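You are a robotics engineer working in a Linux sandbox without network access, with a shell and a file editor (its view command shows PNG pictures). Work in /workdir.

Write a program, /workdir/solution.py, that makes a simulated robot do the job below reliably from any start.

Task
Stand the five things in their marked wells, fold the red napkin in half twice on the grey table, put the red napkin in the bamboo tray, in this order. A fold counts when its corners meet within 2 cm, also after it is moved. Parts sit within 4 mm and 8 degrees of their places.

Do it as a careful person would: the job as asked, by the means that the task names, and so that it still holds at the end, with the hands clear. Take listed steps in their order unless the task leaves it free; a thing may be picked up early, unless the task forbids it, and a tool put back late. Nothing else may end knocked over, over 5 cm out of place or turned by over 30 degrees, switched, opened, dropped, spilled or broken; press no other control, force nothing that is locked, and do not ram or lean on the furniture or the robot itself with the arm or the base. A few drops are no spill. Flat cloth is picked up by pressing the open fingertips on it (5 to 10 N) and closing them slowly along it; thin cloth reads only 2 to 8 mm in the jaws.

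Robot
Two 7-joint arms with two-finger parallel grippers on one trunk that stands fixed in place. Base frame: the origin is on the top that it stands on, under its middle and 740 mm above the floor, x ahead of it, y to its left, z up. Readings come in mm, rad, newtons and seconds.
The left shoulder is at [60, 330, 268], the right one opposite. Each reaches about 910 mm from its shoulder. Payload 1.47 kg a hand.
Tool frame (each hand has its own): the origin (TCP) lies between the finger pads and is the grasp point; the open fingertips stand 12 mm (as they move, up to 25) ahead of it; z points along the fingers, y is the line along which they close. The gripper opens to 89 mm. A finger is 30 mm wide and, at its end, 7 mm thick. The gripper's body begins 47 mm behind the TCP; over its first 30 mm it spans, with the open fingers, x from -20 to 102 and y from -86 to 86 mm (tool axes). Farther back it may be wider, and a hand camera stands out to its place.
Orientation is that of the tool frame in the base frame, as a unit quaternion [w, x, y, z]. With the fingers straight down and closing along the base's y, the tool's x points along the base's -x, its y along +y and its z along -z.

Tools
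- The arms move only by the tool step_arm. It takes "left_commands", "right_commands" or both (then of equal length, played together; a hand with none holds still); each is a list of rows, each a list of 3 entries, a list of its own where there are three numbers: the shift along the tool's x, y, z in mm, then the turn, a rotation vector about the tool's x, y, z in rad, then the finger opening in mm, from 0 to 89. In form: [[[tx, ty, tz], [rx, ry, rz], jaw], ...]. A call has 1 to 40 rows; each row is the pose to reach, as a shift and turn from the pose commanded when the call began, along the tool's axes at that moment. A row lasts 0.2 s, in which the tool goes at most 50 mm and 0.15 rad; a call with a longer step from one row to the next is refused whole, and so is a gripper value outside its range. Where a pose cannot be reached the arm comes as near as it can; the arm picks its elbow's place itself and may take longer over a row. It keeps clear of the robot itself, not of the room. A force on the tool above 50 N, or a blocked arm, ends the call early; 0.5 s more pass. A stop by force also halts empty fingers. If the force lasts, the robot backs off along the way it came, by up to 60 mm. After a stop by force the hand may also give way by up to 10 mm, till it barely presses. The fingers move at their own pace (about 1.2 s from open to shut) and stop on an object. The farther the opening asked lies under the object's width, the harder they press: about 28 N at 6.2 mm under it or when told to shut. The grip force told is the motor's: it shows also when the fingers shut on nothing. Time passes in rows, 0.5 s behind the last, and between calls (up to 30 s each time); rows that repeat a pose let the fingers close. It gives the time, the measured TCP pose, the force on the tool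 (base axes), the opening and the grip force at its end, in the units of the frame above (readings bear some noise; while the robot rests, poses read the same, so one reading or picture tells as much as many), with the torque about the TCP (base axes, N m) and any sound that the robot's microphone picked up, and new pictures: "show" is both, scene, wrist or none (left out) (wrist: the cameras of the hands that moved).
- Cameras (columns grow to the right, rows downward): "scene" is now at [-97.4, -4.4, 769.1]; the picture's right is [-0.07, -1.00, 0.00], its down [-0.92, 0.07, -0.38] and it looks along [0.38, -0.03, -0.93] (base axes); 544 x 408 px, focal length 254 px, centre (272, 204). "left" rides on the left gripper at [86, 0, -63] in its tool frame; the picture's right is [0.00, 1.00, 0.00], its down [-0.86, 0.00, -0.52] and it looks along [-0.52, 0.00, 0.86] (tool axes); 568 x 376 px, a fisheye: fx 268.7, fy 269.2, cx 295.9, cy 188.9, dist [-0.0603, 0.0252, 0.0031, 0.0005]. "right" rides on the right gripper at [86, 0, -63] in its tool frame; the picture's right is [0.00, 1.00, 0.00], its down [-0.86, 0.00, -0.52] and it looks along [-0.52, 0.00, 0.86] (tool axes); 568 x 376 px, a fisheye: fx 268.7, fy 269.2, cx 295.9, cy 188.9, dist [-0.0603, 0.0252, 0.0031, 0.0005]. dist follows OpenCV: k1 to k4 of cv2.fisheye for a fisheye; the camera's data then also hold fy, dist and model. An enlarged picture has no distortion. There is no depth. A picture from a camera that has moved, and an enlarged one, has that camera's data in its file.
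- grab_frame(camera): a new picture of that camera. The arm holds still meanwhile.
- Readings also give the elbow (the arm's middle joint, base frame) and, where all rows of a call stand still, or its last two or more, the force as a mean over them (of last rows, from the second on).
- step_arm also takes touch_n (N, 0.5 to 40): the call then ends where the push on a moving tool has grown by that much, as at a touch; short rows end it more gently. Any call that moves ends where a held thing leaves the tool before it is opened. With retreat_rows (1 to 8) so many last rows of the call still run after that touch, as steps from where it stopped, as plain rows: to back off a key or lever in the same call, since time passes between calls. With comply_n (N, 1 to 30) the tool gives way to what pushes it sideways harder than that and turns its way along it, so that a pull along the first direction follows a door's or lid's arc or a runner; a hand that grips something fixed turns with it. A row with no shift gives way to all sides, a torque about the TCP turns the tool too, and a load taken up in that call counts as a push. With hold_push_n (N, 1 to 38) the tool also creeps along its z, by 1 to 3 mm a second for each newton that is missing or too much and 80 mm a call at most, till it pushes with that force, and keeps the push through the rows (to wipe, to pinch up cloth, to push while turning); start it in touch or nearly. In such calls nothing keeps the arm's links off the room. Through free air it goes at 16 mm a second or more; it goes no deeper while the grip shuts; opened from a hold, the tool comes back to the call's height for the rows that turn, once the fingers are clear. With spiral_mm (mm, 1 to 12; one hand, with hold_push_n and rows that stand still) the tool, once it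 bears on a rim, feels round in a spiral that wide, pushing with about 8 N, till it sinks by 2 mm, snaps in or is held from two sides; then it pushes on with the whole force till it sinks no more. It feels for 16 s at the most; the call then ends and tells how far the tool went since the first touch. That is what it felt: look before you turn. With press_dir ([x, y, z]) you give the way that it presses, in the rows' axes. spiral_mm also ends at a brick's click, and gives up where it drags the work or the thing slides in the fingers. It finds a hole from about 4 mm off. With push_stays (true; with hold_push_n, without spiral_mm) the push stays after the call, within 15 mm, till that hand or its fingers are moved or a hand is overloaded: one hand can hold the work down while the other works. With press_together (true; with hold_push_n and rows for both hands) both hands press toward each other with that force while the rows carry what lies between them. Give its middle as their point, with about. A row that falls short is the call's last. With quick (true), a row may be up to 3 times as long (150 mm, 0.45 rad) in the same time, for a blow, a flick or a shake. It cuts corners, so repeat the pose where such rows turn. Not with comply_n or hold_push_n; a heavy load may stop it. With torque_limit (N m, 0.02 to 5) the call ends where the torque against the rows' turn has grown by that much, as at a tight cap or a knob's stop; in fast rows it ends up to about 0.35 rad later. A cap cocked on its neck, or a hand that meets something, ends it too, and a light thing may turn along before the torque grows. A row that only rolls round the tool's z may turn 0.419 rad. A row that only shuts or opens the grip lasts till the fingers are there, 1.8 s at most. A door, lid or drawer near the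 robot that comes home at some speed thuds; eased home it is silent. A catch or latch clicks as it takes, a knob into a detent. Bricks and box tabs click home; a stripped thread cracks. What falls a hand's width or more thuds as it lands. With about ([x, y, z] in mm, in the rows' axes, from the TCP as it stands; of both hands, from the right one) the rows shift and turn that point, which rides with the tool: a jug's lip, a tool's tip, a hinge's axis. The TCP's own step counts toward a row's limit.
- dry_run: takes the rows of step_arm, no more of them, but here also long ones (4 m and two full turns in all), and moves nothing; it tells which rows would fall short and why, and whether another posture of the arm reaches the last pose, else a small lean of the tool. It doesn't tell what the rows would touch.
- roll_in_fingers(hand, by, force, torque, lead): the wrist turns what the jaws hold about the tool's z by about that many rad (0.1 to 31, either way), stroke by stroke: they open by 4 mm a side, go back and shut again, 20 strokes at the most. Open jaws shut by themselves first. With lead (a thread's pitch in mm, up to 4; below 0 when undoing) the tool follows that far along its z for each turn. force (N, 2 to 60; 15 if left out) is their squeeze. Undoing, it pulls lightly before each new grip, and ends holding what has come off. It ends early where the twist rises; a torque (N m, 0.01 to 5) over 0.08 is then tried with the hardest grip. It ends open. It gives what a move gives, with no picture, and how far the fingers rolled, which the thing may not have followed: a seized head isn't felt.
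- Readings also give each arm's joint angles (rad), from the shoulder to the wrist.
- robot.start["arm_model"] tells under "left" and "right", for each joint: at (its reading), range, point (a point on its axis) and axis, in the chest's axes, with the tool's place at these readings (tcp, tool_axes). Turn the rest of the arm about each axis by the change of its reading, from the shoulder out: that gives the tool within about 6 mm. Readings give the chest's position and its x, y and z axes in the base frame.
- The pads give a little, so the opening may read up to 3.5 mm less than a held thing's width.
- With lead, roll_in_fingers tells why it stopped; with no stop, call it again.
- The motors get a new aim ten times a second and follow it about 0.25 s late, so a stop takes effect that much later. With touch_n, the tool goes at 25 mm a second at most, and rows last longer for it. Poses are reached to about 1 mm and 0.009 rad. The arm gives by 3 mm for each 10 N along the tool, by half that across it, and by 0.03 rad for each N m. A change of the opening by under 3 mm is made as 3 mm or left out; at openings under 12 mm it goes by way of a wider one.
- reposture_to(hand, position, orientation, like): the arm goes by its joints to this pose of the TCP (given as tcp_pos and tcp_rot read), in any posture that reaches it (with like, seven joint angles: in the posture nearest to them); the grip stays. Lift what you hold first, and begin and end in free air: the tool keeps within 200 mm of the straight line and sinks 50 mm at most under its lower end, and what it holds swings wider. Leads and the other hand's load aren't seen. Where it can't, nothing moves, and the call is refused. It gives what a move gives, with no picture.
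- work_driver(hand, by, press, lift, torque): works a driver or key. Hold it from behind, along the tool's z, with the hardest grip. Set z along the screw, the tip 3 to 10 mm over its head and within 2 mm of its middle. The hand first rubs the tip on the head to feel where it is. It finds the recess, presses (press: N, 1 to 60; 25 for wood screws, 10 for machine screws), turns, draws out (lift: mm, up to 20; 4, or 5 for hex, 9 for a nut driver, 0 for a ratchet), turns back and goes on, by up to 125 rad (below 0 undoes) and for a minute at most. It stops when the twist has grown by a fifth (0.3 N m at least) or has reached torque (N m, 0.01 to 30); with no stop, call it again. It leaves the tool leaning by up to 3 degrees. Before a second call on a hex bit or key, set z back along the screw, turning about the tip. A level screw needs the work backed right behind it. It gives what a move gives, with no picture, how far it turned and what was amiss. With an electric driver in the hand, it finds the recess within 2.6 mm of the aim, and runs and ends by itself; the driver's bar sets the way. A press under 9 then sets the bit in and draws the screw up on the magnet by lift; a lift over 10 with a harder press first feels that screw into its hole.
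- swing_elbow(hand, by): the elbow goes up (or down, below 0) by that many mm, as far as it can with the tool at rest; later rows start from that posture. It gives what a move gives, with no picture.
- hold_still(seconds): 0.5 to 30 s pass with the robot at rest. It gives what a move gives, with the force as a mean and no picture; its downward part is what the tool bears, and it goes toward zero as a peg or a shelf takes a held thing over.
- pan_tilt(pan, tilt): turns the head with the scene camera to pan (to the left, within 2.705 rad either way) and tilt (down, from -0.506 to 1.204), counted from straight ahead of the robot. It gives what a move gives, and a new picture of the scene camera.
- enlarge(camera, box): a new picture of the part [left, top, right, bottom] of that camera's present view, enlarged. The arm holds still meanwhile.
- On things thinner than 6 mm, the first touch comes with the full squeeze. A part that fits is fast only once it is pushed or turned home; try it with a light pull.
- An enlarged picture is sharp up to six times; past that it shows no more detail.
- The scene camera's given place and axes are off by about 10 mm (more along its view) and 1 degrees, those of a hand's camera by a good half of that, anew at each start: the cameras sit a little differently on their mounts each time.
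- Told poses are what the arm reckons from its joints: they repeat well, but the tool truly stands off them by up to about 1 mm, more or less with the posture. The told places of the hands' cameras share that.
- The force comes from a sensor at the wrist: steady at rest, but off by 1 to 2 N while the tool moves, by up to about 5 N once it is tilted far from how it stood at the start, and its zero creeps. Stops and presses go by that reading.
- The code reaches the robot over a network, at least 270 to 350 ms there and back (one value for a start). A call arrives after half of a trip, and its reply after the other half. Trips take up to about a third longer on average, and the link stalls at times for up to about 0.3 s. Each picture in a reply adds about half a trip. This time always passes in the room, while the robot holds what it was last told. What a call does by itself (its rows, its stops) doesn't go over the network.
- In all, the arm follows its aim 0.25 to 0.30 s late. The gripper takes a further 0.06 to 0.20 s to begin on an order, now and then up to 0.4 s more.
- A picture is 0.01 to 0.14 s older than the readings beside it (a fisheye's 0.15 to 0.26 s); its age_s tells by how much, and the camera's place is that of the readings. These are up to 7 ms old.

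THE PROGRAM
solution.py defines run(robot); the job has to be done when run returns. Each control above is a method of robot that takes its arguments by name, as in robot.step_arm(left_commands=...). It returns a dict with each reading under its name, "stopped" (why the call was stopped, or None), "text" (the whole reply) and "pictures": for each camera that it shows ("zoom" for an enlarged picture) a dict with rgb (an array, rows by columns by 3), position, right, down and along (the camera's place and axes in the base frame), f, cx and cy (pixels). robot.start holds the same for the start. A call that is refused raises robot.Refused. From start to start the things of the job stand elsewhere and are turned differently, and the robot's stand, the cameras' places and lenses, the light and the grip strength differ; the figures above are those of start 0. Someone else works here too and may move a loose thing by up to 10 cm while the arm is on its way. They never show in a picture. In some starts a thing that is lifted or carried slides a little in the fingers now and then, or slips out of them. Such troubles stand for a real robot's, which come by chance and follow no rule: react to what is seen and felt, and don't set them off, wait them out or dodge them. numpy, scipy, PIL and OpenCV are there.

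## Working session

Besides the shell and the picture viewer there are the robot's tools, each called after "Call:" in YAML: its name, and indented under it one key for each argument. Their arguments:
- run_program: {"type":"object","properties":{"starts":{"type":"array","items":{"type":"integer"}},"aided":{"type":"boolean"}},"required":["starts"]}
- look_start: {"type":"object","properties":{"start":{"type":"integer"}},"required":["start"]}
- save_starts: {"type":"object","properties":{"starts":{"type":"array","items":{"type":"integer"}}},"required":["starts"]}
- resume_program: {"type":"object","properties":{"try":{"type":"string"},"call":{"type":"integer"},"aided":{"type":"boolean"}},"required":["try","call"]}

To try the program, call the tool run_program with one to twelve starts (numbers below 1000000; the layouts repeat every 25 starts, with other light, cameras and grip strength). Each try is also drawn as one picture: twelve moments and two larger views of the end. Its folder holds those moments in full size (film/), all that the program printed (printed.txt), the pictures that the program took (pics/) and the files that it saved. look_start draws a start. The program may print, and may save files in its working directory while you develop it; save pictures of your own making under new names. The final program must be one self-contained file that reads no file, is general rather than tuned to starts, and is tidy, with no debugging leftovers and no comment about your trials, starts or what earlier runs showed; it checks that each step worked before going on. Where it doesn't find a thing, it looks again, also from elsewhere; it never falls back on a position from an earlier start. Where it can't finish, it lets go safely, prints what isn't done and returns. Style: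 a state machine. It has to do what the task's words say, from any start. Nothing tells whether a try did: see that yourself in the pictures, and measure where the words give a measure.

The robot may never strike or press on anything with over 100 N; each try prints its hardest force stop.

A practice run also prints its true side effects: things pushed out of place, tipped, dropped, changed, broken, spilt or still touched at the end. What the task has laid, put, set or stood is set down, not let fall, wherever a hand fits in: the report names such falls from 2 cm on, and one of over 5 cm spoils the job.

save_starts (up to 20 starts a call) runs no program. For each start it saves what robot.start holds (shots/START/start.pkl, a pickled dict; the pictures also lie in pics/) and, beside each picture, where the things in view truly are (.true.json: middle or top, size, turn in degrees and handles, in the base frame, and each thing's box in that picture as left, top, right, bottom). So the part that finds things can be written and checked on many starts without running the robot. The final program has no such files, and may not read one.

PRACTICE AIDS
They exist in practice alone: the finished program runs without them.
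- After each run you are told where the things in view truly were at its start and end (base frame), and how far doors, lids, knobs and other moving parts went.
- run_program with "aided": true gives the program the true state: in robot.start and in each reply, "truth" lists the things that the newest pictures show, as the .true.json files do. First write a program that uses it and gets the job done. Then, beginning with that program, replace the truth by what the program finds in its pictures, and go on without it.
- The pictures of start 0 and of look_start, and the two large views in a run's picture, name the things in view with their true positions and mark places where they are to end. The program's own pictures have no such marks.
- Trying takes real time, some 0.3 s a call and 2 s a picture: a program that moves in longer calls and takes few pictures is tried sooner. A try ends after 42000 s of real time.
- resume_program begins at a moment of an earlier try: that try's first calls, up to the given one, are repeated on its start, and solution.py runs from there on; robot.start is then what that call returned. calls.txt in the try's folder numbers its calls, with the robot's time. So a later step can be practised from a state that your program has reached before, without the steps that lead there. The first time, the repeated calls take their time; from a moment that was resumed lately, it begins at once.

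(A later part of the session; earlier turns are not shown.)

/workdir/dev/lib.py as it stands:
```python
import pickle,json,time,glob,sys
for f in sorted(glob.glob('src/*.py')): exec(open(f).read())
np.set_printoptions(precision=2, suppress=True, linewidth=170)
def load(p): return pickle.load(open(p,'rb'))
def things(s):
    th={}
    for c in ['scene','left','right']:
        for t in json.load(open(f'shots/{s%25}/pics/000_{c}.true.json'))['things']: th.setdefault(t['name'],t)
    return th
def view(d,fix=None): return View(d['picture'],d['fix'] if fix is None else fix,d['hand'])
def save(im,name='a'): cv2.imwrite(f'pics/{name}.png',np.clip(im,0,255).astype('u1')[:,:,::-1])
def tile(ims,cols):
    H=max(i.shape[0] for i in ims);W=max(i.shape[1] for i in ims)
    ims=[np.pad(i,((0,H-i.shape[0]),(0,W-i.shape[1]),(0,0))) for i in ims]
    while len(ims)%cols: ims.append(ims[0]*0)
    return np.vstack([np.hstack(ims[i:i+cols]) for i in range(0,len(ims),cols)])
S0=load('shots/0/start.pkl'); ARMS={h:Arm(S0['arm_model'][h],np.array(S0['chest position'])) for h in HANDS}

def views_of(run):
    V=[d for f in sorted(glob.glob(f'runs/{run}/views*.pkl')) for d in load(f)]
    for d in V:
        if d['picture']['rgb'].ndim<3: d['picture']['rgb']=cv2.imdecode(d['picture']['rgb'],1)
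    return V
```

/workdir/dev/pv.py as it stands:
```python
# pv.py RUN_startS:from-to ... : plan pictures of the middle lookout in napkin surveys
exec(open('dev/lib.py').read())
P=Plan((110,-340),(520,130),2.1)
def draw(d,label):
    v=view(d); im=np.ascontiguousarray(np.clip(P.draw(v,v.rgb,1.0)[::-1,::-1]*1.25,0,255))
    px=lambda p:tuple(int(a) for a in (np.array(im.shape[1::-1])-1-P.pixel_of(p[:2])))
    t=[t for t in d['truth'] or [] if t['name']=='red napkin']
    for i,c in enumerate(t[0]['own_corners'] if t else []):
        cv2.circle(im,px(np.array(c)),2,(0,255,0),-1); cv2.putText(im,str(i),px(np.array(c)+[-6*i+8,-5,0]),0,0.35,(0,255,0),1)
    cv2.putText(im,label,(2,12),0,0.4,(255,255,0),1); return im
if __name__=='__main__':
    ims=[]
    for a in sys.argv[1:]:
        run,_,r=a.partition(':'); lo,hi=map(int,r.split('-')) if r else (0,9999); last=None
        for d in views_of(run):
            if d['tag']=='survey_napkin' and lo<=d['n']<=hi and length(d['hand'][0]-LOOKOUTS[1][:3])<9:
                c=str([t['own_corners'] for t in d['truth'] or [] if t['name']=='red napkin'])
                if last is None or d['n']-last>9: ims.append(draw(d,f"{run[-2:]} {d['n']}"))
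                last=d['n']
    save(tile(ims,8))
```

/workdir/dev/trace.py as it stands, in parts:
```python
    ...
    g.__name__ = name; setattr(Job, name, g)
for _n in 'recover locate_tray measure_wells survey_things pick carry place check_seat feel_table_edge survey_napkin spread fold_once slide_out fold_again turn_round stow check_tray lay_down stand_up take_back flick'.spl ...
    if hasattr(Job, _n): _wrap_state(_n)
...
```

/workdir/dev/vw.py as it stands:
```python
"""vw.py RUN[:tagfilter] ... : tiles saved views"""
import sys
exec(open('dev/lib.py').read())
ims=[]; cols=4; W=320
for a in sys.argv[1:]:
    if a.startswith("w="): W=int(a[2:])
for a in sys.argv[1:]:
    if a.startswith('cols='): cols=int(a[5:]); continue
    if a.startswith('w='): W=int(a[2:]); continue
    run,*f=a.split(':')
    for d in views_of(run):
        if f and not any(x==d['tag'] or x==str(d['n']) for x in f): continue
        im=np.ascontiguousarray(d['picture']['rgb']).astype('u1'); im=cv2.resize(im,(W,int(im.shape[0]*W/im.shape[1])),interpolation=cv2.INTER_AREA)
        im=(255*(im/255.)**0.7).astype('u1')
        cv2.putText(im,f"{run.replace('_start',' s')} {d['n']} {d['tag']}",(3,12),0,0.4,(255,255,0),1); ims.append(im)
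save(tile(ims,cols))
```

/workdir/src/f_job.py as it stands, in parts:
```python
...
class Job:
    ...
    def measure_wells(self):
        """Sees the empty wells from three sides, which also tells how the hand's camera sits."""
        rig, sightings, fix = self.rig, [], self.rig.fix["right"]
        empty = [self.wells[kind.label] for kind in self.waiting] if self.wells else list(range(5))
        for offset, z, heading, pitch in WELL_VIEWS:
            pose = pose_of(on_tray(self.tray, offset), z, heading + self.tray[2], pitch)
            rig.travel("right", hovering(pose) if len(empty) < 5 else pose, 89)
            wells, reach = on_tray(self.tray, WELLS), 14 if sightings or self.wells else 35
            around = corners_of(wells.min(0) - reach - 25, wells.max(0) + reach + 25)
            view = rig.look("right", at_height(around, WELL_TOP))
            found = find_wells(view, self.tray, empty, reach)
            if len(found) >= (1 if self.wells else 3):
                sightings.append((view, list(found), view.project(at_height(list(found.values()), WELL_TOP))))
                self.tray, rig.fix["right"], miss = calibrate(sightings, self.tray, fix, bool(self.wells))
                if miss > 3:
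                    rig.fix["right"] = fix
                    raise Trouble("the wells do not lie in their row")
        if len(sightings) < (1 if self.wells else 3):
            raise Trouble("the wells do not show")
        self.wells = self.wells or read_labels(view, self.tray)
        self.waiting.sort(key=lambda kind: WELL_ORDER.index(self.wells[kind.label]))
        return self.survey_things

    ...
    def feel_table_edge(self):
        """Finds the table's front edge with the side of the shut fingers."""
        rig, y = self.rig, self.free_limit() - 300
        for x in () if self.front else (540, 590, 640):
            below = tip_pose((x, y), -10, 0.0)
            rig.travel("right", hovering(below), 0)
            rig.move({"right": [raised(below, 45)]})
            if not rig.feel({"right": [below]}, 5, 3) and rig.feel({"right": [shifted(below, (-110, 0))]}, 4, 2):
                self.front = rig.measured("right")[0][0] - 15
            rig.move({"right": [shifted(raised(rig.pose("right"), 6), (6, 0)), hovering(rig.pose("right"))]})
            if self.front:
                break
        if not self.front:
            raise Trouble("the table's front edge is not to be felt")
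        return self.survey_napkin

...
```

```bash
cd /workdir; for s in 47 48 49 50 51 52 53 54 55 56 58; do echo "=== $s"; grep "^STATE\|^Trouble" runs/062_start$s/log.txt | awk '/^Trouble/{printf "\n  [%s]\n",$0;next}{printf "%s ",$2}' | sed 's/survey_things/sv/g; s/survey_napkin/sn/g; s/pick carry place check_seat/PCPC/g; s/recover locate_tray feel_table_edge/REC/g' | head -14 | cut -c1-400; echo; done; sed -n '/turn_round/,+0p' runs/062_start51/log.txt | head -1; sed -n '/^338 /,/^341 /p' runs/062_start51/calls.log
```

```text
=== 47
locate_tray measure_wells sv PCPC sv PCPC sv PCPC sv PCPC sv PCPC feel_table_edge sn spread sn spread sn spread sn spread sn spread sn spread sn spread sn spread sn fold_once sn slide_out sn fold_again sn turn_round 
  [Trouble: there is no way to turn the napkin]
REC sn turn_round 
  [Trouble: there is no way to turn the napkin]
REC sn turn_round 
  [Trouble: there is no way to turn the napkin]
REC sn turn_round 
  [Trouble: there is no way to turn the napkin]
REC sn turn_round 
  [Trouble: there is no way to turn the napkin]
REC sn turn_round 
  [Trouble: there is no way to turn the napkin]
REC sn turn_round 
  [Trouble: there is no way to turn the napkin]

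=== 48
locate_tray measure_wells sv PCPC sv PCPC sv PCPC sv PCPC sv PCPC feel_table_edge sn spread sn spread sn spread sn spread sn spread sn spread sn spread sn fold_once spread sn fold_once sn slide_out sn slide_out sn fold_again sn turn_round 
  [Trouble: there is no way to turn the napkin]
REC sn turn_round 
  [Trouble: there is no way to turn the napkin]
REC sn turn_round 
  [Trouble: there is no way to turn the napkin]
REC sn turn_round 
  [Trouble: there is no way to turn the napkin]
REC sn turn_round 
  [Trouble: there is no way to turn the napkin]
REC sn turn_round 
  [Trouble: there is no way to turn the napkin]
REC sn turn_round 
  [Trouble: there is no way to turn the napkin]

=== 49
locate_tray measure_wells sv PCPC sv PCPC sv PCPC sv PCPC sv PCPC feel_table_edge sn spread sn spread sn spread sn spread sn spread sn spread sn spread sn fold_once sn spread sn spread sn spread 

=== 50
locate_tray measure_wells sv PCPC sv PCPC sv PCPC sv pick carry 
  [Trouble: stopped in row 5 (right hand): the held thing left the tool; the commanded pose is now the measured one]
recover locate_tray measure_wells sv PCPC sv pick carry 
  [Trouble: stopped in row 6 (right hand): the held thing left the tool; the commanded pose is now the measured one]
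recover locate_tray measure_wells sv 
  [Trouble: the salt shaker does not show]
recover locate_tray measure_wells sv 
  [Trouble: the salt shaker does not show]
recover locate_tray measure_wells sv 
  [Trouble: the salt shaker does not show]
recover locate_tray measure_wells sv 
  [Trouble: the salt shaker does not show]
recover locate_tray measure_wells sv 
  [Trouble: the salt shaker does not show]

=== 51
locate_tray measure_wells sv PCPC sv PCPC sv PCPC sv PCPC sv PCPC feel_table_edge sn spread sn spread sn spread sn fold_once sn slide_out sn fold_again sn turn_round 
  [Trouble: there is no way to turn the napkin]
REC sn turn_round 
  [Trouble: there is no way to turn the napkin]
REC sn turn_round 
  [Trouble: there is no way to turn the napkin]
REC sn turn_round 
  [Trouble: there is no way to turn the napkin]
REC sn turn_round 
  [Trouble: there is no way to turn the napkin]
REC sn turn_round 
  [Trouble: there is no way to turn the napkin]
REC sn turn_round 
  [Trouble: there is no way to turn the napkin]

=== 52
locate_tray measure_wells sv PCPC sv PCPC sv PCPC sv PCPC sv PCPC feel_table_edge sn spread sn spread sn spread sn fold_once sn slide_out sn slide_out sn fold_again sn turn_round 
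  [Trouble: there is no way to turn the napkin]
REC sn turn_round 
  [Trouble: there is no way to turn the napkin]
REC sn turn_round 
  [Trouble: there is no way to turn the napkin]
REC sn turn_round 
  [Trouble: there is no way to turn the napkin]
REC sn turn_round 
  [Trouble: there is no way to turn the napkin]
REC sn turn_round 
  [Trouble: there is no way to turn the napkin]
REC sn turn_round 
  [Trouble: there is no way to turn the napkin]

=== 53
locate_tray measure_wells sv PCPC sv PCPC sv PCPC sv PCPC sv PCPC feel_table_edge sn spread sn spread sn spread sn spread sn spread sn spread sn spread sn spread sn spread sn spread 

=== 54
locate_tray measure_wells sv PCPC sv PCPC sv PCPC sv PCPC sv PCPC feel_table_edge sn spread sn spread sn spread sn spread sn fold_once sn slide_out sn fold_again sn turn_round 
  [Trouble: there is no way to turn the napkin]
REC sn turn_round 
  [Trouble: there is no way to turn the napkin]
REC sn turn_round 
  [Trouble: there is no way to turn the napkin]
REC sn turn_round 
  [Trouble: there is no way to turn the napkin]
REC sn turn_round 
  [Trouble: there is no way to turn the napkin]
REC sn turn_round 
  [Trouble: there is no way to turn the napkin]
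REC sn turn_round 
  [Trouble: there is no way to turn the napkin]

=== 55
locate_tray measure_wells sv PCPC sv PCPC sv PCPC sv PCPC sv PCPC feel_table_edge sn spread sn spread sn fold_once sn slide_out sn fold_again sn turn_round 
  [Trouble: there is no way to turn the napkin]
REC sn turn_round 
  [Trouble: there is no way to turn the napkin]
REC sn turn_round 
  [Trouble: there is no way to turn the napkin]
REC sn turn_round 
  [Trouble: there is no way to turn the napkin]
REC sn turn_round 
  [Trouble: there is no way to turn the napkin]
REC sn turn_round 
  [Trouble: there is no way to turn the napkin]
REC sn turn_round 
  [Trouble: there is no way to turn the napkin]

=== 56
locate_tray measure_wells sv PCPC sv PCPC sv PCPC sv PCPC sv PCPC feel_table_edge sn spread sn spread sn fold_once sn slide_out sn slide_out sn fold_again sn turn_round 
  [Trouble: there is no way to turn the napkin]
REC sn turn_round 
  [Trouble: there is no way to turn the napkin]
REC sn turn_round 
  [Trouble: there is no way to turn the napkin]
REC sn turn_round 
  [Trouble: there is no way to turn the napkin]
REC sn turn_round 
  [Trouble: there is no way to turn the napkin]
REC sn turn_round 
  [Trouble: there is no way to turn the napkin]
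REC sn turn_round 
  [Trouble: there is no way to turn the napkin]

=== 58
locate_tray measure_wells sv PCPC sv PCPC sv PCPC sv PCPC sv PCPC feel_table_edge sn spread sn spread sn spread sn spread sn spread sn spread sn spread sn fold_once sn slide_out sn fold_again sn turn_round sn slide_out sn slide_out sn stow check_tray 

STATE turn_round 698.5 call 328
338 grab_frame {'camera': 'right'} real 3277
339 step_arm {'right_commands': 6} real 3283 t=714.2 |r [274.4, -16.0, 158.1] F[-0.2, -0.1, 0.8] gap 84.0 gf 0.1 None
340 dry_run {'right_commands': 4} real 3286
      > right hand would fall short: row 4 (row 4: joint 7 at its end (1 is at the shoulder); short by 0.0 mm and 0.716 rad; another posture of the arm reaches the last pose)
341 step_arm {'left_commands': 1} real 3289 t=716.0 |l [362.5, 639.4, 263.3] F[0.2, 0.5, 0.3] gap 55.7 gf 0.0 None
```

```bash
cd /workdir; head -14 runs/062_start57/calls.log; grep -v "^   top\|^   feel" runs/062_start58/log.txt | cut -c1-200 | sed -n '/feel_table_edge/,$p'
```

```text
1 reposture_to {'hand': 'left', 'position': [363.1011170631294, 639.875144284106, 263.5900762410014]} real 5 t=1.9 |l [361.3, 641.8, 262.8] F[-0.8, 0.2, -0.4] gap 88.8 gf 0.1 None
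2 step_arm {'right_commands': 9} real 11 t=4.5 |r [323.7, 100.9, 315.5] F[0.0, -0.1, 0.6] gap 88.8 gf 0.0 None
3 hold_still {'seconds': 0.5} real 15 t=5.8  None
4 grab_frame {'camera': 'right'} real 18
5 step_arm {'right_commands': 20} real 30 t=11.4 |r [517.8, 142.4, 146.7] F[0.0, 0.2, 0.1] gap 88.8 gf 0.1 None
6 step_arm {'right_commands': 2} real 34 t=12.7 |r [537.2, 146.2, 129.6] F[0.1, 0.2, 0.0] gap 88.8 gf 0.0 None
7 hold_still {'seconds': 0.5} real 36 t=14.0  None
8 enlarge {'camera': 'right', 'box': [124, 110, 484, 302]} real 39
9 step_arm {'right_commands': 15} real 49 t=18.8 |r [517.5, 93.1, 140.6] F[-0.4, -1.1, 0.0] gap 88.8 gf 0.1 None
10 hold_still {'seconds': 0.5} real 52 t=20.1  None
11 enlarge {'camera': 'right', 'box': [119, 10, 443, 366]} real 54
12 step_arm {'left_commands': 2, 'right_commands': 2} real 57 t=21.9 |l [363.0, 639.7, 263.7] F[-0.1, 0.3, -0.3] gap 88.8 gf 0.0 |r [517.6, 93.5, 169.8] F[-0.4, -1.0, 0.2] gap 88.8 gf 0.1 None
13 step_arm {'right_commands': 8} real 62 t=24.4 |r [323.3, 99.9, 315.4] F[-0.5, -0.3, -0.2] gap 88.8 gf 0.0 None
14 hold_still {'seconds': 0.5} real 66 t=25.8  None
STATE feel_table_edge 278.6 call 150
STATE survey_napkin 293.6 call 156
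   TRUE [[212, -80, 1], [140, -20, 19], [221, 57, 1], [342, -143, 1]] 0.31 top 57.0 max 237.0
   square [[133, -102], [352, -172], [354, 60], [135, 9]] sides [110. 229. 231. 225.] stray 37.7 area 0.33 front 501.5
STATE spread 309.5 call 166
   pinch y {'left': ([251.0, 38.0], -1.7, 'corner', 2, 35), 'right': ([341.0, -111.0], 6.1, 'corner', 3, 32)}
   pinched [2.0, 2.4]
STATE survey_napkin 358.1 call 182
   TRUE [[469, -188, 1], [165, -223, 1], [216, 91, 1], [433, 61, 1]] 0.8 top 31.0 max 390.0
   square [[159, -223], [456, -239], [436, 91], [184, 94]] sides [318. 298. 331. 252.] stray 16.0 area 0.8 front 501.5
STATE spread 375.7 call 192
   pinch edge {'left': ([204.0, 64.0], 3.3, 'corner', 2, 30), 'right': ([178.0, -190.0], 3.2, 'corner', 1, 36)}
   pinched [3.6, 2.0]
STATE survey_napkin 418.6 call 207
   TRUE [[486, -211, 1], [154, -217, 1], [197, 97, 1], [451, 110, 13]] 0.93 top 15.0 max 442.0
   square [[163, 96], [153, -225], [493, -213], [457, 121]] sides [296. 321. 341. 336.] stray 9.2 area 0.94 front 501.5
STATE spread 435.1 call 218
   pinch y {'left': ([449.0, 59.0], -3.0, 'corner', 3, 51), 'right': ([472.0, -177.0], 6.3, 'corner', 0, 37)}
   pinched [2.4, 2.4]
STATE survey_napkin 480.9 call 233
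   TRUE [[474, 93, 1], [462, -240, 1], [166, -185, 1], [169, 57, 1]] 0.87 top 32.0 max 417.0
   square [[157, -234], [466, -242], [474, 91], [169, 88]] sides [323. 309. 333. 305.] stray 15.7 area 0.91 front 501.5
STATE spread 498.0 call 243
   pinch y {'left': ([458.0, 61.0], -3.2, 'corner', 0, 36), 'right': ([453.0, -204.0], 6.1, 'corner', 1, 37)}
   pinched [2.4, 2.4]
STATE survey_napkin 545.6 call 258
   TRUE [[205, 86, 1], [476, 92, 1], [479, -240, 1], [163, -218, 1]] 0.92 top 23.0 max 441.0
   square [[143, -227], [481, -245], [475, 89], [168, 92]] sides [320. 338. 334. 308.] stray 21.3 area 0.96 front 501.5
STATE spread 561.8 call 268
   pinch y {'left': ([463.0, 56.0], -3.0, 'corner', 1, 38), 'right': ([467.0, -186.0], 6.3, 'corner', 2, 55)}
   pinched [2.4, 2.4]
STATE survey_napkin 607.6 call 283
   TRUE [[159, -236, 1], [161, 92, 1], [496, 91, 1], [461, -198, 1]] 0.92 top 17.0 max 470.0
   square [[153, -242], [450, -239], [497, 89], [159, 92]] sides [334. 297. 331. 339.] stray 7.6 area 0.95 front 501.5
STATE spread 625.7 call 293
   pinch edge {'left': ([172.0, 57.0], 3.1, 'corner', 1, 37), 'right': ([166.0, -204.0], 3.3, 'corner', 0, 33)}
   pinched [2.4, 2.0]
STATE survey_napkin 668.3 call 308
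   TRUE [[168, -231, 1], [162, 99, 1], [495, 107, 1], [488, -217, 14]] 0.98 top 14.0 max 470.0
   square [[162, 96], [171, -235], [500, -228], [501, 106]] sides [340. 331. 329. 334.] stray 11.3 area 1.01 front 501.5
STATE spread 683.0 call 318
   pinch edge {'left': ([461.0, 92.0], -1.5, 'corner', 2, 37), 'right': ([195.0, 84.0], -1.6, 'corner', 1, 36)}
   pinched [2.4, 2.4]
STATE survey_napkin 730.4 call 333
   TRUE [[489, -246, 1], [157, -231, 1], [161, 95, 1], [484, 78, 13]] 0.98 top 13.0 max 473.0
   square [[163, -240], [494, -247], [496, 85], [165, 93]] sides [333. 332. 332. 331.] stray 10.7 area 1.0 front 501.5
STATE fold_once 752.7 call 344
   pinch half {'left': ([182.0, -68.0], -0.0, 'corner', 2, 164), 'right': ([480.0, -79.0], -0.0, 'corner', 3, 157)}
   pinched [2.0, 2.0]
STATE survey_napkin 804.5 call 361
   TRUE [[475, 62, 1], [141, 62, 1], [134, 68, 1], [462, 61, 12]] 0.5 top 15.0 max 341.0
   square [[134, 68], [141, -99], [474, -96], [475, 69]] sides [342. 168. 333. 165.] stray 7.7 area 0.51 front 501.5
STATE slide_out 817.3 call 366
STATE survey_napkin 842.3 call 375
   TRUE [[524, 62, -9], [193, 63, 1], [187, 68, 1], [514, 60, 12]] 0.5 top 12.0 max 337.0
   square [[190, -99], [521, -99], [523, 67], [187, 66]] sides [165. 331. 167. 336.] stray 7.5 area 0.5 front 501.5
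STATE fold_again 858.2 call 380
   edges [523.12  67.34] [523.  67.]
   edges [186.69  65.88] [187.  66.]
   SNAP before [[510, 59, 28], [193, 63, 1], [187, 68, 1], [498, 56, 27]] max 324.0 [84.4, 84.0]
   scooped [2.8, 2.0]
   SNAP scooped [[515, 60, 24], [196, 61, 1], [191, 66, 1], [511, 54, 19]] max 325.0 [2.8, 2.0]
   edges [195.  66.] [190.  68.]
   SNAP down [[212, 60, 31], [195, 61, 1], [190, 67, 1], [212, 55, 24]] max 38.0 [2.4, 2.0]
   SNAP laid [[196, 65, 7], [195, 62, 1], [190, 67, 2], [201, 61, 3]] max 13.0 [27.6, 28.0]
STATE survey_napkin 903.1 call 402
   TRUE [[196, 65, 7], [195, 62, 1], [190, 67, 2], [201, 61, 3]] 0.26 top 18.0 max 13.0
   square [[187, -101], [353, -108], [357, 62], [191, 65]] sides [166. 166. 170. 166.] stray 3.0 area 0.25 front 501.5
STATE turn_round 920.6 call 407
STATE survey_napkin 940.3 call 415
   TRUE [[382, -56, 7], [381, -52, 1], [388, -54, 2], [376, -54, 3]] 0.26 top 18.0 max 12.0
   square [[155, 13], [238, -137], [385, -55], [305, 88]] sides [168. 171. 168. 164.] stray 2.1 area 0.26 front 501.5
STATE slide_out 948.9 call 419
STATE survey_napkin 984.3 call 430
   TRUE [[511, -71, 5], [513, -66, -1], [518, -72, 0], [508, -66, 2]] 0.27 top 18.0 max 12.0
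   square [[344, 94], [349, -75], [517, -71], [512, 94]] sides [168. 169. 169. 165.] stray 2.7 area 0.26 front 501.5
STATE slide_out 1000.1 call 435
STATE survey_napkin 1024.2 call 444
   TRUE [[521, -72, 2], [521, -67, -9], [526, -73, -8], [517, -67, -1]] 0.26 top 18.0 max 13.0
   square [[359, -71], [523, -72], [525, 93], [359, 98]] sides [169. 164. 166. 165.] stray 3.2 area 0.25 front 501.5
STATE stow 1040.1 call 449
   SNAP before [[513, -71, 27], [514, -66, 21], [518, -71, 27], [511, -66, 21]] max 10.0 [84.4, 84.0]
   scooped [2.8, 4.0]
   SNAP scooped [[515, -70, 29], [514, -66, 24], [518, -69, 31], [513, -65, 24]] max 9.0 [2.8, 4.0]
   SNAP down [[396, 169, 38], [396, 174, 34], [398, 170, 40], [395, 175, 33]] max 9.0 [2.8, 3.2]
   SNAP laid [[417, 170, 13], [418, 172, 6], [425, 171, 7], [414, 175, 8]] max 12.0 [27.6, 27.6]
STATE check_tray 1085.5 call 471
   TRUE [[417, 170, 13], [418, 172, 6], [425, 171, 7], [414, 175, 8]] 0.26 top 22.0 max 12.0
   square [[243, 328], [257, 160], [421, 173], [406, 333]] sides [163. 169. 164. 160.] stray 3.5 area 0.24 front 501.5
The job is done.
```

```bash
cd /workdir; N=11 CELL=1.8 python3 dev/pv3.py 062 47 48 49 53 58 54; cp pics/a.png pics/b.png; python3 dev/vw.py 062_start57:locate_tray w=560 cols=3; for s in 47 48 49 53; do echo "== $s"; grep "pinch\|TRUE\|square\|fold_once" runs/062_start$s/log.txt | cut -c1-170 | head -48; done
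```

```text
== 47
   TRUE [[270, -63, 5], [202, -6, 20], [284, 93, 1], [478, -70, 2]] 0.38 top 53.0 max 284.0
   square [[190, 33], [229, -94], [489, -89], [402, 127]] sides [232. 132. 260. 232.] stray 38.0 area 0.38 front 500.0
   pinch y {'left': ([321.0, 87.0], -1.6, 'corner', 2, 37), 'right': ([452.0, -44.0], 6.6, 'corner', 3, 37)}
   pinched [1.9, 1.9]
   TRUE [[460, -205, 1], [138, -217, 2], [146, 95, 1], [476, 90, 1]] 0.88 top 27.0 max 457.0
   square [[136, -220], [432, -237], [467, 92], [144, 95]] sides [315. 296. 331. 323.] stray 23.2 area 0.9 front 500.0
   pinch edge {'left': ([438.0, 78.0], 4.6, 'corner', 3, 40), 'right': ([176.0, 80.0], -1.6, 'corner', 2, 34)}
   pinched [2.2, 1.9]
   TRUE [[486, 32, 1], [491, -233, 1], [157, -229, 1], [162, 98, 1]] 0.9 top 19.0 max 467.0
   square [[156, -242], [490, -238], [486, 56], [158, 87]] sides [329. 333. 294. 329.] stray 9.6 area 0.93 front 500.0
   pinch y {'left': ([190.0, 77.0], -1.7, 'corner', 3, 35), 'right': ([449.0, 49.0], 1.6, 'corner', 0, 40)}
   pinched [2.2, 2.2]
   TRUE [[474, 68, 1], [440, -151, 1], [185, -235, 1], [144, 92, 1]] 0.89 top 19.0 max 419.0
   square [[136, 86], [185, -246], [495, -197], [475, 92]] sides [339. 336. 313. 289.] stray 29.0 area 0.92 front 500.0
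   pinch edge {'left': ([154.0, 55.0], 0.0, 'corner', 3, 39), 'right': ([192.0, -203.0], 0.2, 'corner', 2, 33)}
   pinched [2.2, 1.9]
   TRUE [[491, 40, 1], [501, -225, 1], [170, -235, 1], [166, 94, 2]] 0.91 top 19.0 max 463.0
   square [[160, 80], [169, -247], [503, -229], [490, 63]] sides [330. 328. 334. 293.] stray 10.6 area 0.93 front 500.0
   pinch edge {'left': ([452.0, 57.0], -1.5, 'corner', 0, 42), 'right': ([193.0, 74.0], -1.7, 'corner', 3, 34)}
   pinched [4.1, 2.2]
   TRUE [[190, 99, 1], [450, 129, 1], [484, -203, 1], [156, -227, 2]] 0.92 top 17.0 max 462.0
   square [[160, 97], [156, -239], [491, -205], [451, 127]] sides [292. 336. 337. 334.] stray 7.2 area 0.95 front 500.0
   pinch y {'left': ([439.0, 90.0], -3.0, 'corner', 1, 40), 'right': ([473.0, -170.0], 6.3, 'corner', 2, 35)}
   pinched [2.2, 2.2]
   TRUE [[140, -197, 1], [141, 94, 1], [475, 90, 1], [462, -242, 4]] 0.98 top 18.0 max 465.0
   square [[129, -231], [465, -251], [471, 86], [135, 92]] sides [322. 337. 337. 336.] stray 11.7 area 1.01 front 500.0
   pinch y {'left': ([457.0, 55.0], -3.2, 'corner', 2, 39), 'right': ([453.0, -211.0], 6.2, 'corner', 3, 32)}
   pinched [1.9, 1.9]
   TRUE [[441, -229, 1], [146, -235, 1], [144, 92, 1], [478, 85, 1]] 0.91 top 30.0 max 461.0
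   square [[143, -244], [436, -244], [466, 86], [139, 90]] sides [334. 293. 332. 327.] stray 9.7 area 0.93 front 500.0
   pinch edge {'left': ([153.0, 53.0], -0.0, 'corner', 2, 40), 'right': ([154.0, -206.0], 0.1, 'corner', 1, 30)}
   pinched [2.2, 1.9]
   TRUE [[497, -237, 1], [164, -232, 2], [165, 99, 1], [497, 97, 2]] 0.99 top 7.0 max 472.0
   square [[162, 93], [165, -241], [503, -240], [498, 94]] sides [336. 334. 337. 335.] stray 5.8 area 1.02 front 500.0
STATE fold_once 809.8 call 385
   pinch half {'left': ([328.0, 77.0], -1.6, 'corner', 2, 164), 'right': ([331.0, -224.0], -1.6, 'corner', 1, 167)}
   pinched [1.9, 1.9]
   TRUE [[474, 66, 1], [468, 67, 1], [136, 65, 1], [140, 69, 1]] 0.5 top 16.0 max 338.0
   square [[134, 68], [137, -100], [471, -97], [472, 69]] sides [338. 168. 334. 166.] stray 5.7 area 0.51 front 500.0
   TRUE [[521, 65, -14], [516, 66, -13], [190, 65, 1], [194, 69, 1]] 0.49 top 15.0 max 331.0
   square [[188, 66], [189, -100], [517, -98], [518, 69]] sides [330. 166. 327. 167.] stray 8.0 area 0.5 front 500.0
   TRUE [[183, 69, 4], [193, 71, 9], [186, 65, 1], [188, 68, 1]] 0.27 top 15.0 max 12.0
   square [[181, 68], [187, -104], [357, -93], [349, 76]] sides [169. 172. 170. 169.] stray 6.1 area 0.26 front 500.0
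   TRUE [[183, 69, 4], [193, 71, 9], [186, 65, 1], [188, 68, 1]] 0.27 top 15.0 max 12.0
   square [[180, 68], [186, -104], [356, -93], [349, 76]] sides [169. 172. 170. 169.] stray 6.0 area 0.26 front 500.0
   TRUE [[183, 69, 4], [193, 71, 9], [186, 65, 1], [188, 68, 1]] 0.27 top 15.0 max 12.0
   square [[180, 68], [187, -104], [356, -93], [349, 76]] sides [169. 172. 170. 169.] stray 6.0 area 0.26 front 500.0
   TRUE [[183, 69, 4], [193, 71, 9], [186, 65, 1], [188, 68, 1]] 0.27 top 15.0 max 12.0
== 48
   TRUE [[278, -77, 9], [198, -43, 15], [246, 83, 1], [485, -54, 1]] 0.38 top 52.0 max 288.0
   square [[264, 88], [178, -128], [492, -73], [416, 92]] sides [152. 233. 318. 181.] stray 51.9 area 0.39 front 500.4
   pinch y {'left': ([300.0, 75.0], -1.4, 'corner', 2, 55), 'right': ([456.0, -31.0], 6.7, 'corner', 3, 37)}
   pinched [2.4, 2.4]
   TRUE [[456, -188, 1], [159, -185, 1], [148, 95, 1], [479, 91, 1]] 0.81 top 26.0 max 423.0
   square [[173, -198], [438, -248], [470, 91], [149, 87]] sides [286. 270. 340. 320.] stray 19.6 area 0.83 front 500.4
   pinch y {'left': ([461.0, 56.0], -3.2, 'corner', 3, 39), 'right': ([442.0, -206.0], 5.3, 'corner', 0, 23)}
   pinched [2.4, 2.4]
   TRUE [[433, 87, 1], [479, -171, 1], [172, -241, 1], [141, 93, 1]] 0.88 top 32.0 max 429.0
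   square [[137, 90], [171, -252], [500, -190], [447, 88]] sides [310. 344. 335. 283.] stray 15.5 area 0.91 front 500.4
   pinch edge {'left': ([155.0, 58.0], 3.3, 'corner', 3, 37), 'right': ([179.0, -213.0], 3.2, 'corner', 2, 29)}
   pinched [2.4, 1.9]
   TRUE [[487, 48, 2], [495, -218, 1], [160, -219, 1], [168, 108, 1]] 0.91 top 19.0 max 462.0
   square [[163, -235], [497, -224], [489, 67], [163, 95]] sides [330. 334. 291. 327.] stray 10.4 area 0.93 front 500.4
   pinch edge {'left': ([455.0, 61.0], -1.5, 'corner', 0, 35), 'right': ([196.0, 87.0], 1.4, 'corner', 3, 35)}
   pinched [2.9, 2.4]
   TRUE [[191, 97, 2], [450, 125, 1], [486, -208, 1], [157, -230, 1]] 0.93 top 17.0 max 460.0
   square [[160, 95], [153, -241], [492, -210], [450, 122]] sides [291. 336. 341. 334.] stray 6.7 area 0.96 front 500.4
   pinch y {'left': ([439.0, 87.0], -3.0, 'corner', 1, 39), 'right': ([474.0, -178.0], 6.3, 'corner', 2, 33)}
   pinched [2.4, 2.4]
   TRUE [[136, -237, 1], [159, 75, 1], [478, 90, 1], [467, -243, 1]] 0.99 top 6.0 max 473.0
   square [[128, -246], [469, -248], [474, 86], [141, 88]] sides [333. 341. 334. 333.] stray 13.4 area 1.02 front 500.4
   pinch y {'left': ([461.0, 54.0], -3.1, 'corner', 2, 40), 'right': ([457.0, -211.0], 6.1, 'corner', 3, 33)}
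   pinched [2.4, 2.4]
   TRUE [[448, -227, 1], [164, -221, 1], [143, 93, 1], [479, 86, 2]] 0.91 top 33.0 max 442.0
   square [[144, -242], [436, -245], [468, 85], [138, 90]] sides [332. 292. 331. 330.] stray 15.1 area 0.93 front 500.4
   pinch edge {'left': ([151.0, 54.0], 3.0, 'corner', 2, 40), 'right': ([149.0, -208.0], 3.9, 'corner', 1, 20)}
   pinched [1.9, 1.9]
   TRUE [[503, -236, 1], [190, -223, 1], [162, 90, 1], [492, 99, 1]] 0.98 top 7.0 max 472.0
   square [[163, 84], [178, -249], [508, -241], [492, 96]] sides [329. 334. 331. 337.] stray 7.2 area 1.0 front 500.4
STATE fold_once 722.6 call 351
   pinch edge {'left': ([457.0, 82.0], -1.5, 'corner', 3, 39), 'right': ([193.0, 73.0], 1.6, 'corner', 2, 35)}
   pinched [2.4, 2.4]
   TRUE [[489, 94, 1], [486, -235, 1], [155, -230, 1], [161, 99, 1]] 0.99 top 9.0 max 466.0
   square [[155, -242], [491, -241], [490, 92], [160, 93]] sides [335. 336. 333. 330.] stray 7.2 area 1.01 front 500.4
STATE fold_once 779.8 call 375
   pinch half {'left': ([323.0, 76.0], -1.6, 'corner', 3, 164), 'right': ([319.0, -226.0], -1.6, 'corner', 2, 164)}
   pinched [1.9, 1.9]
   TRUE [[135, 66, 1], [467, 66, 1], [469, 65, 1], [137, 64, 1]] 0.51 top 15.0 max 334.0
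   square [[131, 68], [136, -100], [471, -96], [469, 68]] sides [338. 168. 336. 165.] stray 7.2 area 0.51 front 500.4
   TRUE [[192, 74, 1], [518, 62, -12], [518, 65, -15], [192, 73, 1]] 0.5 top 12.0 max 327.0
   square [[187, -93], [518, -99], [520, 68], [189, 74]] sides [167. 331. 167. 331.] stray 8.1 area 0.5 front 500.4
   TRUE [[198, 72, 1], [516, 63, -20], [515, 65, -22], [197, 71, 1]] 0.5 top 5.0 max 320.0
   square [[192, -97], [513, -99], [513, 67], [194, 71]] sides [168. 321. 166. 319.] stray 4.6 area 0.48 front 500.4
   TRUE [[195, 72, 1], [189, 68, 10], [192, 71, 9], [194, 70, 1]] 0.25 top 17.0 max 12.0
   square [[185, 67], [185, -98], [353, -94], [350, 77]] sides [165. 166. 168. 171.] stray 3.3 area 0.25 front 500.4
   TRUE [[195, 72, 1], [189, 68, 10], [192, 71, 9], [194, 70, 1]] 0.25 top 17.0 max 12.0
   square [[185, 67], [185, -99], [353, -94], [350, 76]] sides [165. 166. 168. 171.] stray 3.4 area 0.25 front 500.4
== 49
   TRUE [[207, -115, 1], [141, -62, 20], [229, 50, 1], [355, -157, 1]] 0.36 top 52.0 max 242.0
   square [[128, -148], [389, -179], [356, 76], [135, -48]] sides [100. 263. 258. 254.] stray 57.2 area 0.38 front 500.4
   pinch y {'left': ([256.0, 26.0], -1.8, 'corner', 2, 36), 'right': ([371.0, -94.0], 6.2, 'corner', 3, 65)}
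   pinched [2.4, 2.1]
   TRUE [[509, -202, 1], [199, -233, 1], [195, 96, 1], [415, 48, 1]] 0.8 top 31.0 max 433.0
   square [[190, 96], [200, -233], [503, -240], [439, 92]] sides [249. 329. 303. 338.] stray 14.7 area 0.82 front 500.4
   pinch edge {'left': ([204.0, 58.0], -0.1, 'corner', 2, 39), 'right': ([211.0, -200.0], 3.2, 'corner', 1, 35)}
   pinched [2.1, 2.1]
   TRUE [[476, -256, 1], [150, -225, 1], [164, 101, 1], [486, 69, 11]] 0.98 top 11.0 max 474.0
   square [[154, -233], [481, -256], [497, 78], [163, 98]] sides [331. 328. 335. 334.] stray 11.0 area 1.0 front 500.4
   pinch edge {'left': ([451.0, 67.0], -1.6, 'corner', 3, 35), 'right': ([194.0, 83.0], -1.6, 'corner', 2, 35)}
   pinched [2.1, 2.4]
   TRUE [[489, 110, 1], [490, -224, 1], [160, -222, 1], [180, 102, 1]] 0.98 top 9.0 max 467.0
   square [[160, 105], [160, -230], [497, -224], [491, 110]] sides [331. 335. 337. 334.] stray 15.8 area 1.01 front 500.4
   pinch y {'left': ([475.0, 77.0], -3.1, 'corner', 0, 36), 'right': ([481.0, -188.0], 6.2, 'corner', 1, 37)}
   pinched [2.1, 2.4]
   TRUE [[142, 90, 1], [475, 91, 1], [478, -241, 1], [153, -221, 3]] 0.98 top 11.0 max 472.0
   square [[139, 89], [149, -244], [483, -243], [475, 89]] sides [336. 334. 334. 332.] stray 16.1 area 1.01 front 500.4
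   pinch edge {'left': ([155.0, 55.0], 0.1, 'corner', 0, 37), 'right': ([159.0, -212.0], 0.9, 'corner', 3, 11)}
   pinched [2.1, 10.5]
   TRUE [[168, 53, 1], [484, 99, 1], [490, -237, 1], [167, -203, 2]] 0.94 top 18.0 max 438.0
   square [[161, 76], [166, -229], [497, -237], [484, 105]] sides [325. 305. 331. 343.] stray 13.7 area 0.96 front 500.4
   pinch edge {'left': ([446.0, 87.0], 4.7, 'corner', 1, 40), 'right': ([191.0, 61.0], -1.5, 'corner', 0, 24)}
   pinched [2.4, 2.4]
   TRUE [[144, -212, 16], [163, 100, 1], [497, 68, 1], [444, -256, 10]] 0.94 top 19.0 max 454.0
   square [[152, -228], [455, -265], [498, 72], [159, 101]] sides [329. 304. 339. 340.] stray 10.9 area 0.97 front 500.4
   pinch edge {'left': ([458.0, 61.0], 4.5, 'corner', 2, 40), 'right': ([194.0, 84.0], -1.6, 'corner', 1, 35)}
   pinched [2.4, 2.1]
   TRUE [[468, -254, 11], [150, -224, 2], [166, 101, 1], [491, 63, 10]] 0.97 top 14.0 max 466.0
   square [[148, -235], [472, -264], [499, 72], [164, 99]] sides [334. 326. 336. 335.] stray 9.6 area 1.0 front 500.4
STATE fold_once 758.9 call 343
   pinch half {'left': ([326.0, 69.0], -1.6, 'corner', 2, 163), 'right': ([316.0, -233.0], -1.6, 'corner', 0, 154)}
   pinched [2.1, 2.1]
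   TRUE [[473, 54, 6], [442, 25, 2], [127, 63, 1], [154, 62, 11]] 0.49 top 21.0 max 346.0
   square [[123, 68], [141, -102], [470, -81], [473, 70]] sides [350. 172. 329. 151.] stray 13.8 area 0.49 front 500.4
   TRUE [[473, 54, 6], [442, 25, 2], [127, 63, 1], [154, 62, 11]] 0.49 top 21.0 max 346.0
   square [[124, 70], [141, -102], [470, -81], [474, 70]] sides [350. 172. 330. 151.] stray 12.6 area 0.5 front 500.4
   pinch y {'left': ([216.0, 55.0], -1.5, 'corner', 3, 63), 'right': ([457.0, -60.0], 6.3, 'corner', 1, 86)}
   pinched [2.1, 2.4]
   TRUE [[373, 70, 1], [513, 1, 3], [252, -189, 1], [164, 53, 1]] 0.64 top 30.0 max 353.0
   square [[99, 80], [249, -208], [530, -2], [418, 101]] sides [319. 325. 349. 153.] stray 54.2 area 0.65 front 500.4
   pinch y {'left': ([164.0, 58.0], 2.5, 'corner', 3, 5), 'right': ([233.0, -139.0], 0.6, 'corner', 2, 54)}
   pinched [1.8, 2.4]
   TRUE [[176, 10, 15], [481, 55, 2], [500, -274, 1], [216, -245, 1]] 0.82 top 26.0 max 431.0
   square [[178, 36], [218, -253], [508, -275], [482, 62]] sides [305. 291. 290. 338.] stray 17.6 area 0.84 front 500.4
== 53
   TRUE [[294, -97, 1], [199, -58, 10], [226, 35, 1], [438, -57, 1]] 0.32 top 54.0 max 239.0
   square [[186, -28], [235, -145], [461, -66], [368, 105]] sides [225. 127. 239. 194.] stray 31.0 area 0.33 front 500.6
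   pinch y {'left': ([260.0, 34.0], 2.0, 'corner', 2, 34), 'right': ([425.0, -34.0], 6.1, 'corner', 3, 26)}
   pinched [2.4, 2.8]
   TRUE [[475, -162, 1], [178, -191, 1], [142, 93, 1], [456, 76, 1]] 0.8 top 28.0 max 419.0
   square [[123, 93], [199, -235], [458, -216], [439, 89]] sides [316. 337. 260. 306.] stray 22.2 area 0.82 front 500.6
   pinch y {'left': ([152.0, 58.0], 3.1, 'corner', 2, 37), 'right': ([205.0, -142.0], 0.4, 'corner', 1, 56)}
   pinched [2.4, 2.0]
   TRUE [[459, -26, 1], [499, -270, 2], [206, -255, 1], [286, 52, 1]] 0.71 top 30.0 max 386.0
   square [[199, -264], [501, -276], [480, 18], [276, 66]] sides [339. 302. 295. 209.] stray 18.9 area 0.72 front 500.6
   pinch edge {'left': ([279.0, 24.0], 2.2, 'corner', 3, 28), 'right': ([222.0, -227.0], 3.0, 'corner', 2, 32)}
   pinched [2.4, 2.0]
   TRUE [[441, 93, 1], [490, -185, 2], [163, -240, 1], [144, 63, 1]] 0.89 top 17.0 max 434.0
   square [[140, 89], [157, -245], [492, -187], [446, 105]] sides [306. 334. 340. 296.] stray 9.4 area 0.92 front 500.6
   pinch edge {'left': ([157.0, 59.0], -0.3, 'corner', 3, 13), 'right': ([168.0, -208.0], 3.3, 'corner', 2, 32)}
   pinched [3.2, 2.0]
   TRUE [[456, 103, 1], [501, -186, 2], [174, -230, 1], [159, 76, 1]] 0.91 top 16.0 max 436.0
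   square [[151, 100], [171, -235], [504, -187], [460, 114]] sides [309. 335. 337. 304.] stray 15.3 area 0.93 front 500.6
   pinch y {'left': ([447.0, 84.0], 0.2, 'corner', 0, 20), 'right': ([482.0, -138.0], 6.4, 'corner', 1, 52)}
   pinched [2.4, 2.4]
   TRUE [[191, 88, 1], [493, 90, 3], [493, -242, 1], [181, -222, 1]] 0.94 top 16.0 max 447.0
   square [[178, 89], [166, -238], [494, -245], [491, 89]] sides [313. 327. 328. 333.] stray 18.1 area 0.96 front 500.6
   pinch edge {'left': ([456.0, 75.0], 4.7, 'corner', 1, 40), 'right': ([206.0, 75.0], -1.5, 'corner', 0, 20)}
   pinched [2.4, 2.4]
   TRUE [[163, -208, 1], [160, 90, 2], [489, 93, 1], [482, -219, 7]] 0.93 top 14.0 max 446.0
   square [[159, 86], [161, -226], [493, -223], [492, 92]] sides [333. 312. 332. 316.] stray 11.6 area 0.95 front 500.6
   pinch edge {'left': ([454.0, 78.0], -1.5, 'corner', 2, 38), 'right': ([190.0, 73.0], -1.7, 'corner', 1, 34)}
   pinched [2.0, 2.4]
   TRUE [[492, -240, 1], [158, -232, 1], [158, 96, 1], [478, 83, 11]] 0.98 top 11.0 max 474.0
   square [[160, -241], [494, -243], [489, 90], [159, 93]] sides [334. 334. 333. 330.] stray 11.2 area 1.0 front 500.6
   pinch edge {'left': ([443.0, 80.0], 4.4, 'corner', 3, 35), 'right': ([187.0, 80.0], -1.6, 'corner', 2, 33)}
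   pinched [2.4, 2.4]
   TRUE [[472, 82, 1], [492, -218, 1], [165, -232, 1], [168, 50, 1]] 0.9 top 16.0 max 439.0
   square [[155, 55], [161, -242], [498, -220], [473, 97]] sides [320. 297. 338. 318.] stray 10.5 area 0.92 front 500.6
   pinch edge {'left': ([436.0, 80.0], -1.5, 'corner', 0, 36), 'right': ([184.0, 43.0], -1.7, 'corner', 3, 17)}
   pinched [2.4, 2.4]
   TRUE [[175, 107, 1], [475, 76, 1], [444, -250, 1], [142, -184, 11]] 0.9 top 17.0 max 447.0
   square [[146, -227], [449, -255], [475, 76], [161, 106]] sides [333. 304. 332. 315.] stray 14.1 area 0.93 front 500.6
```

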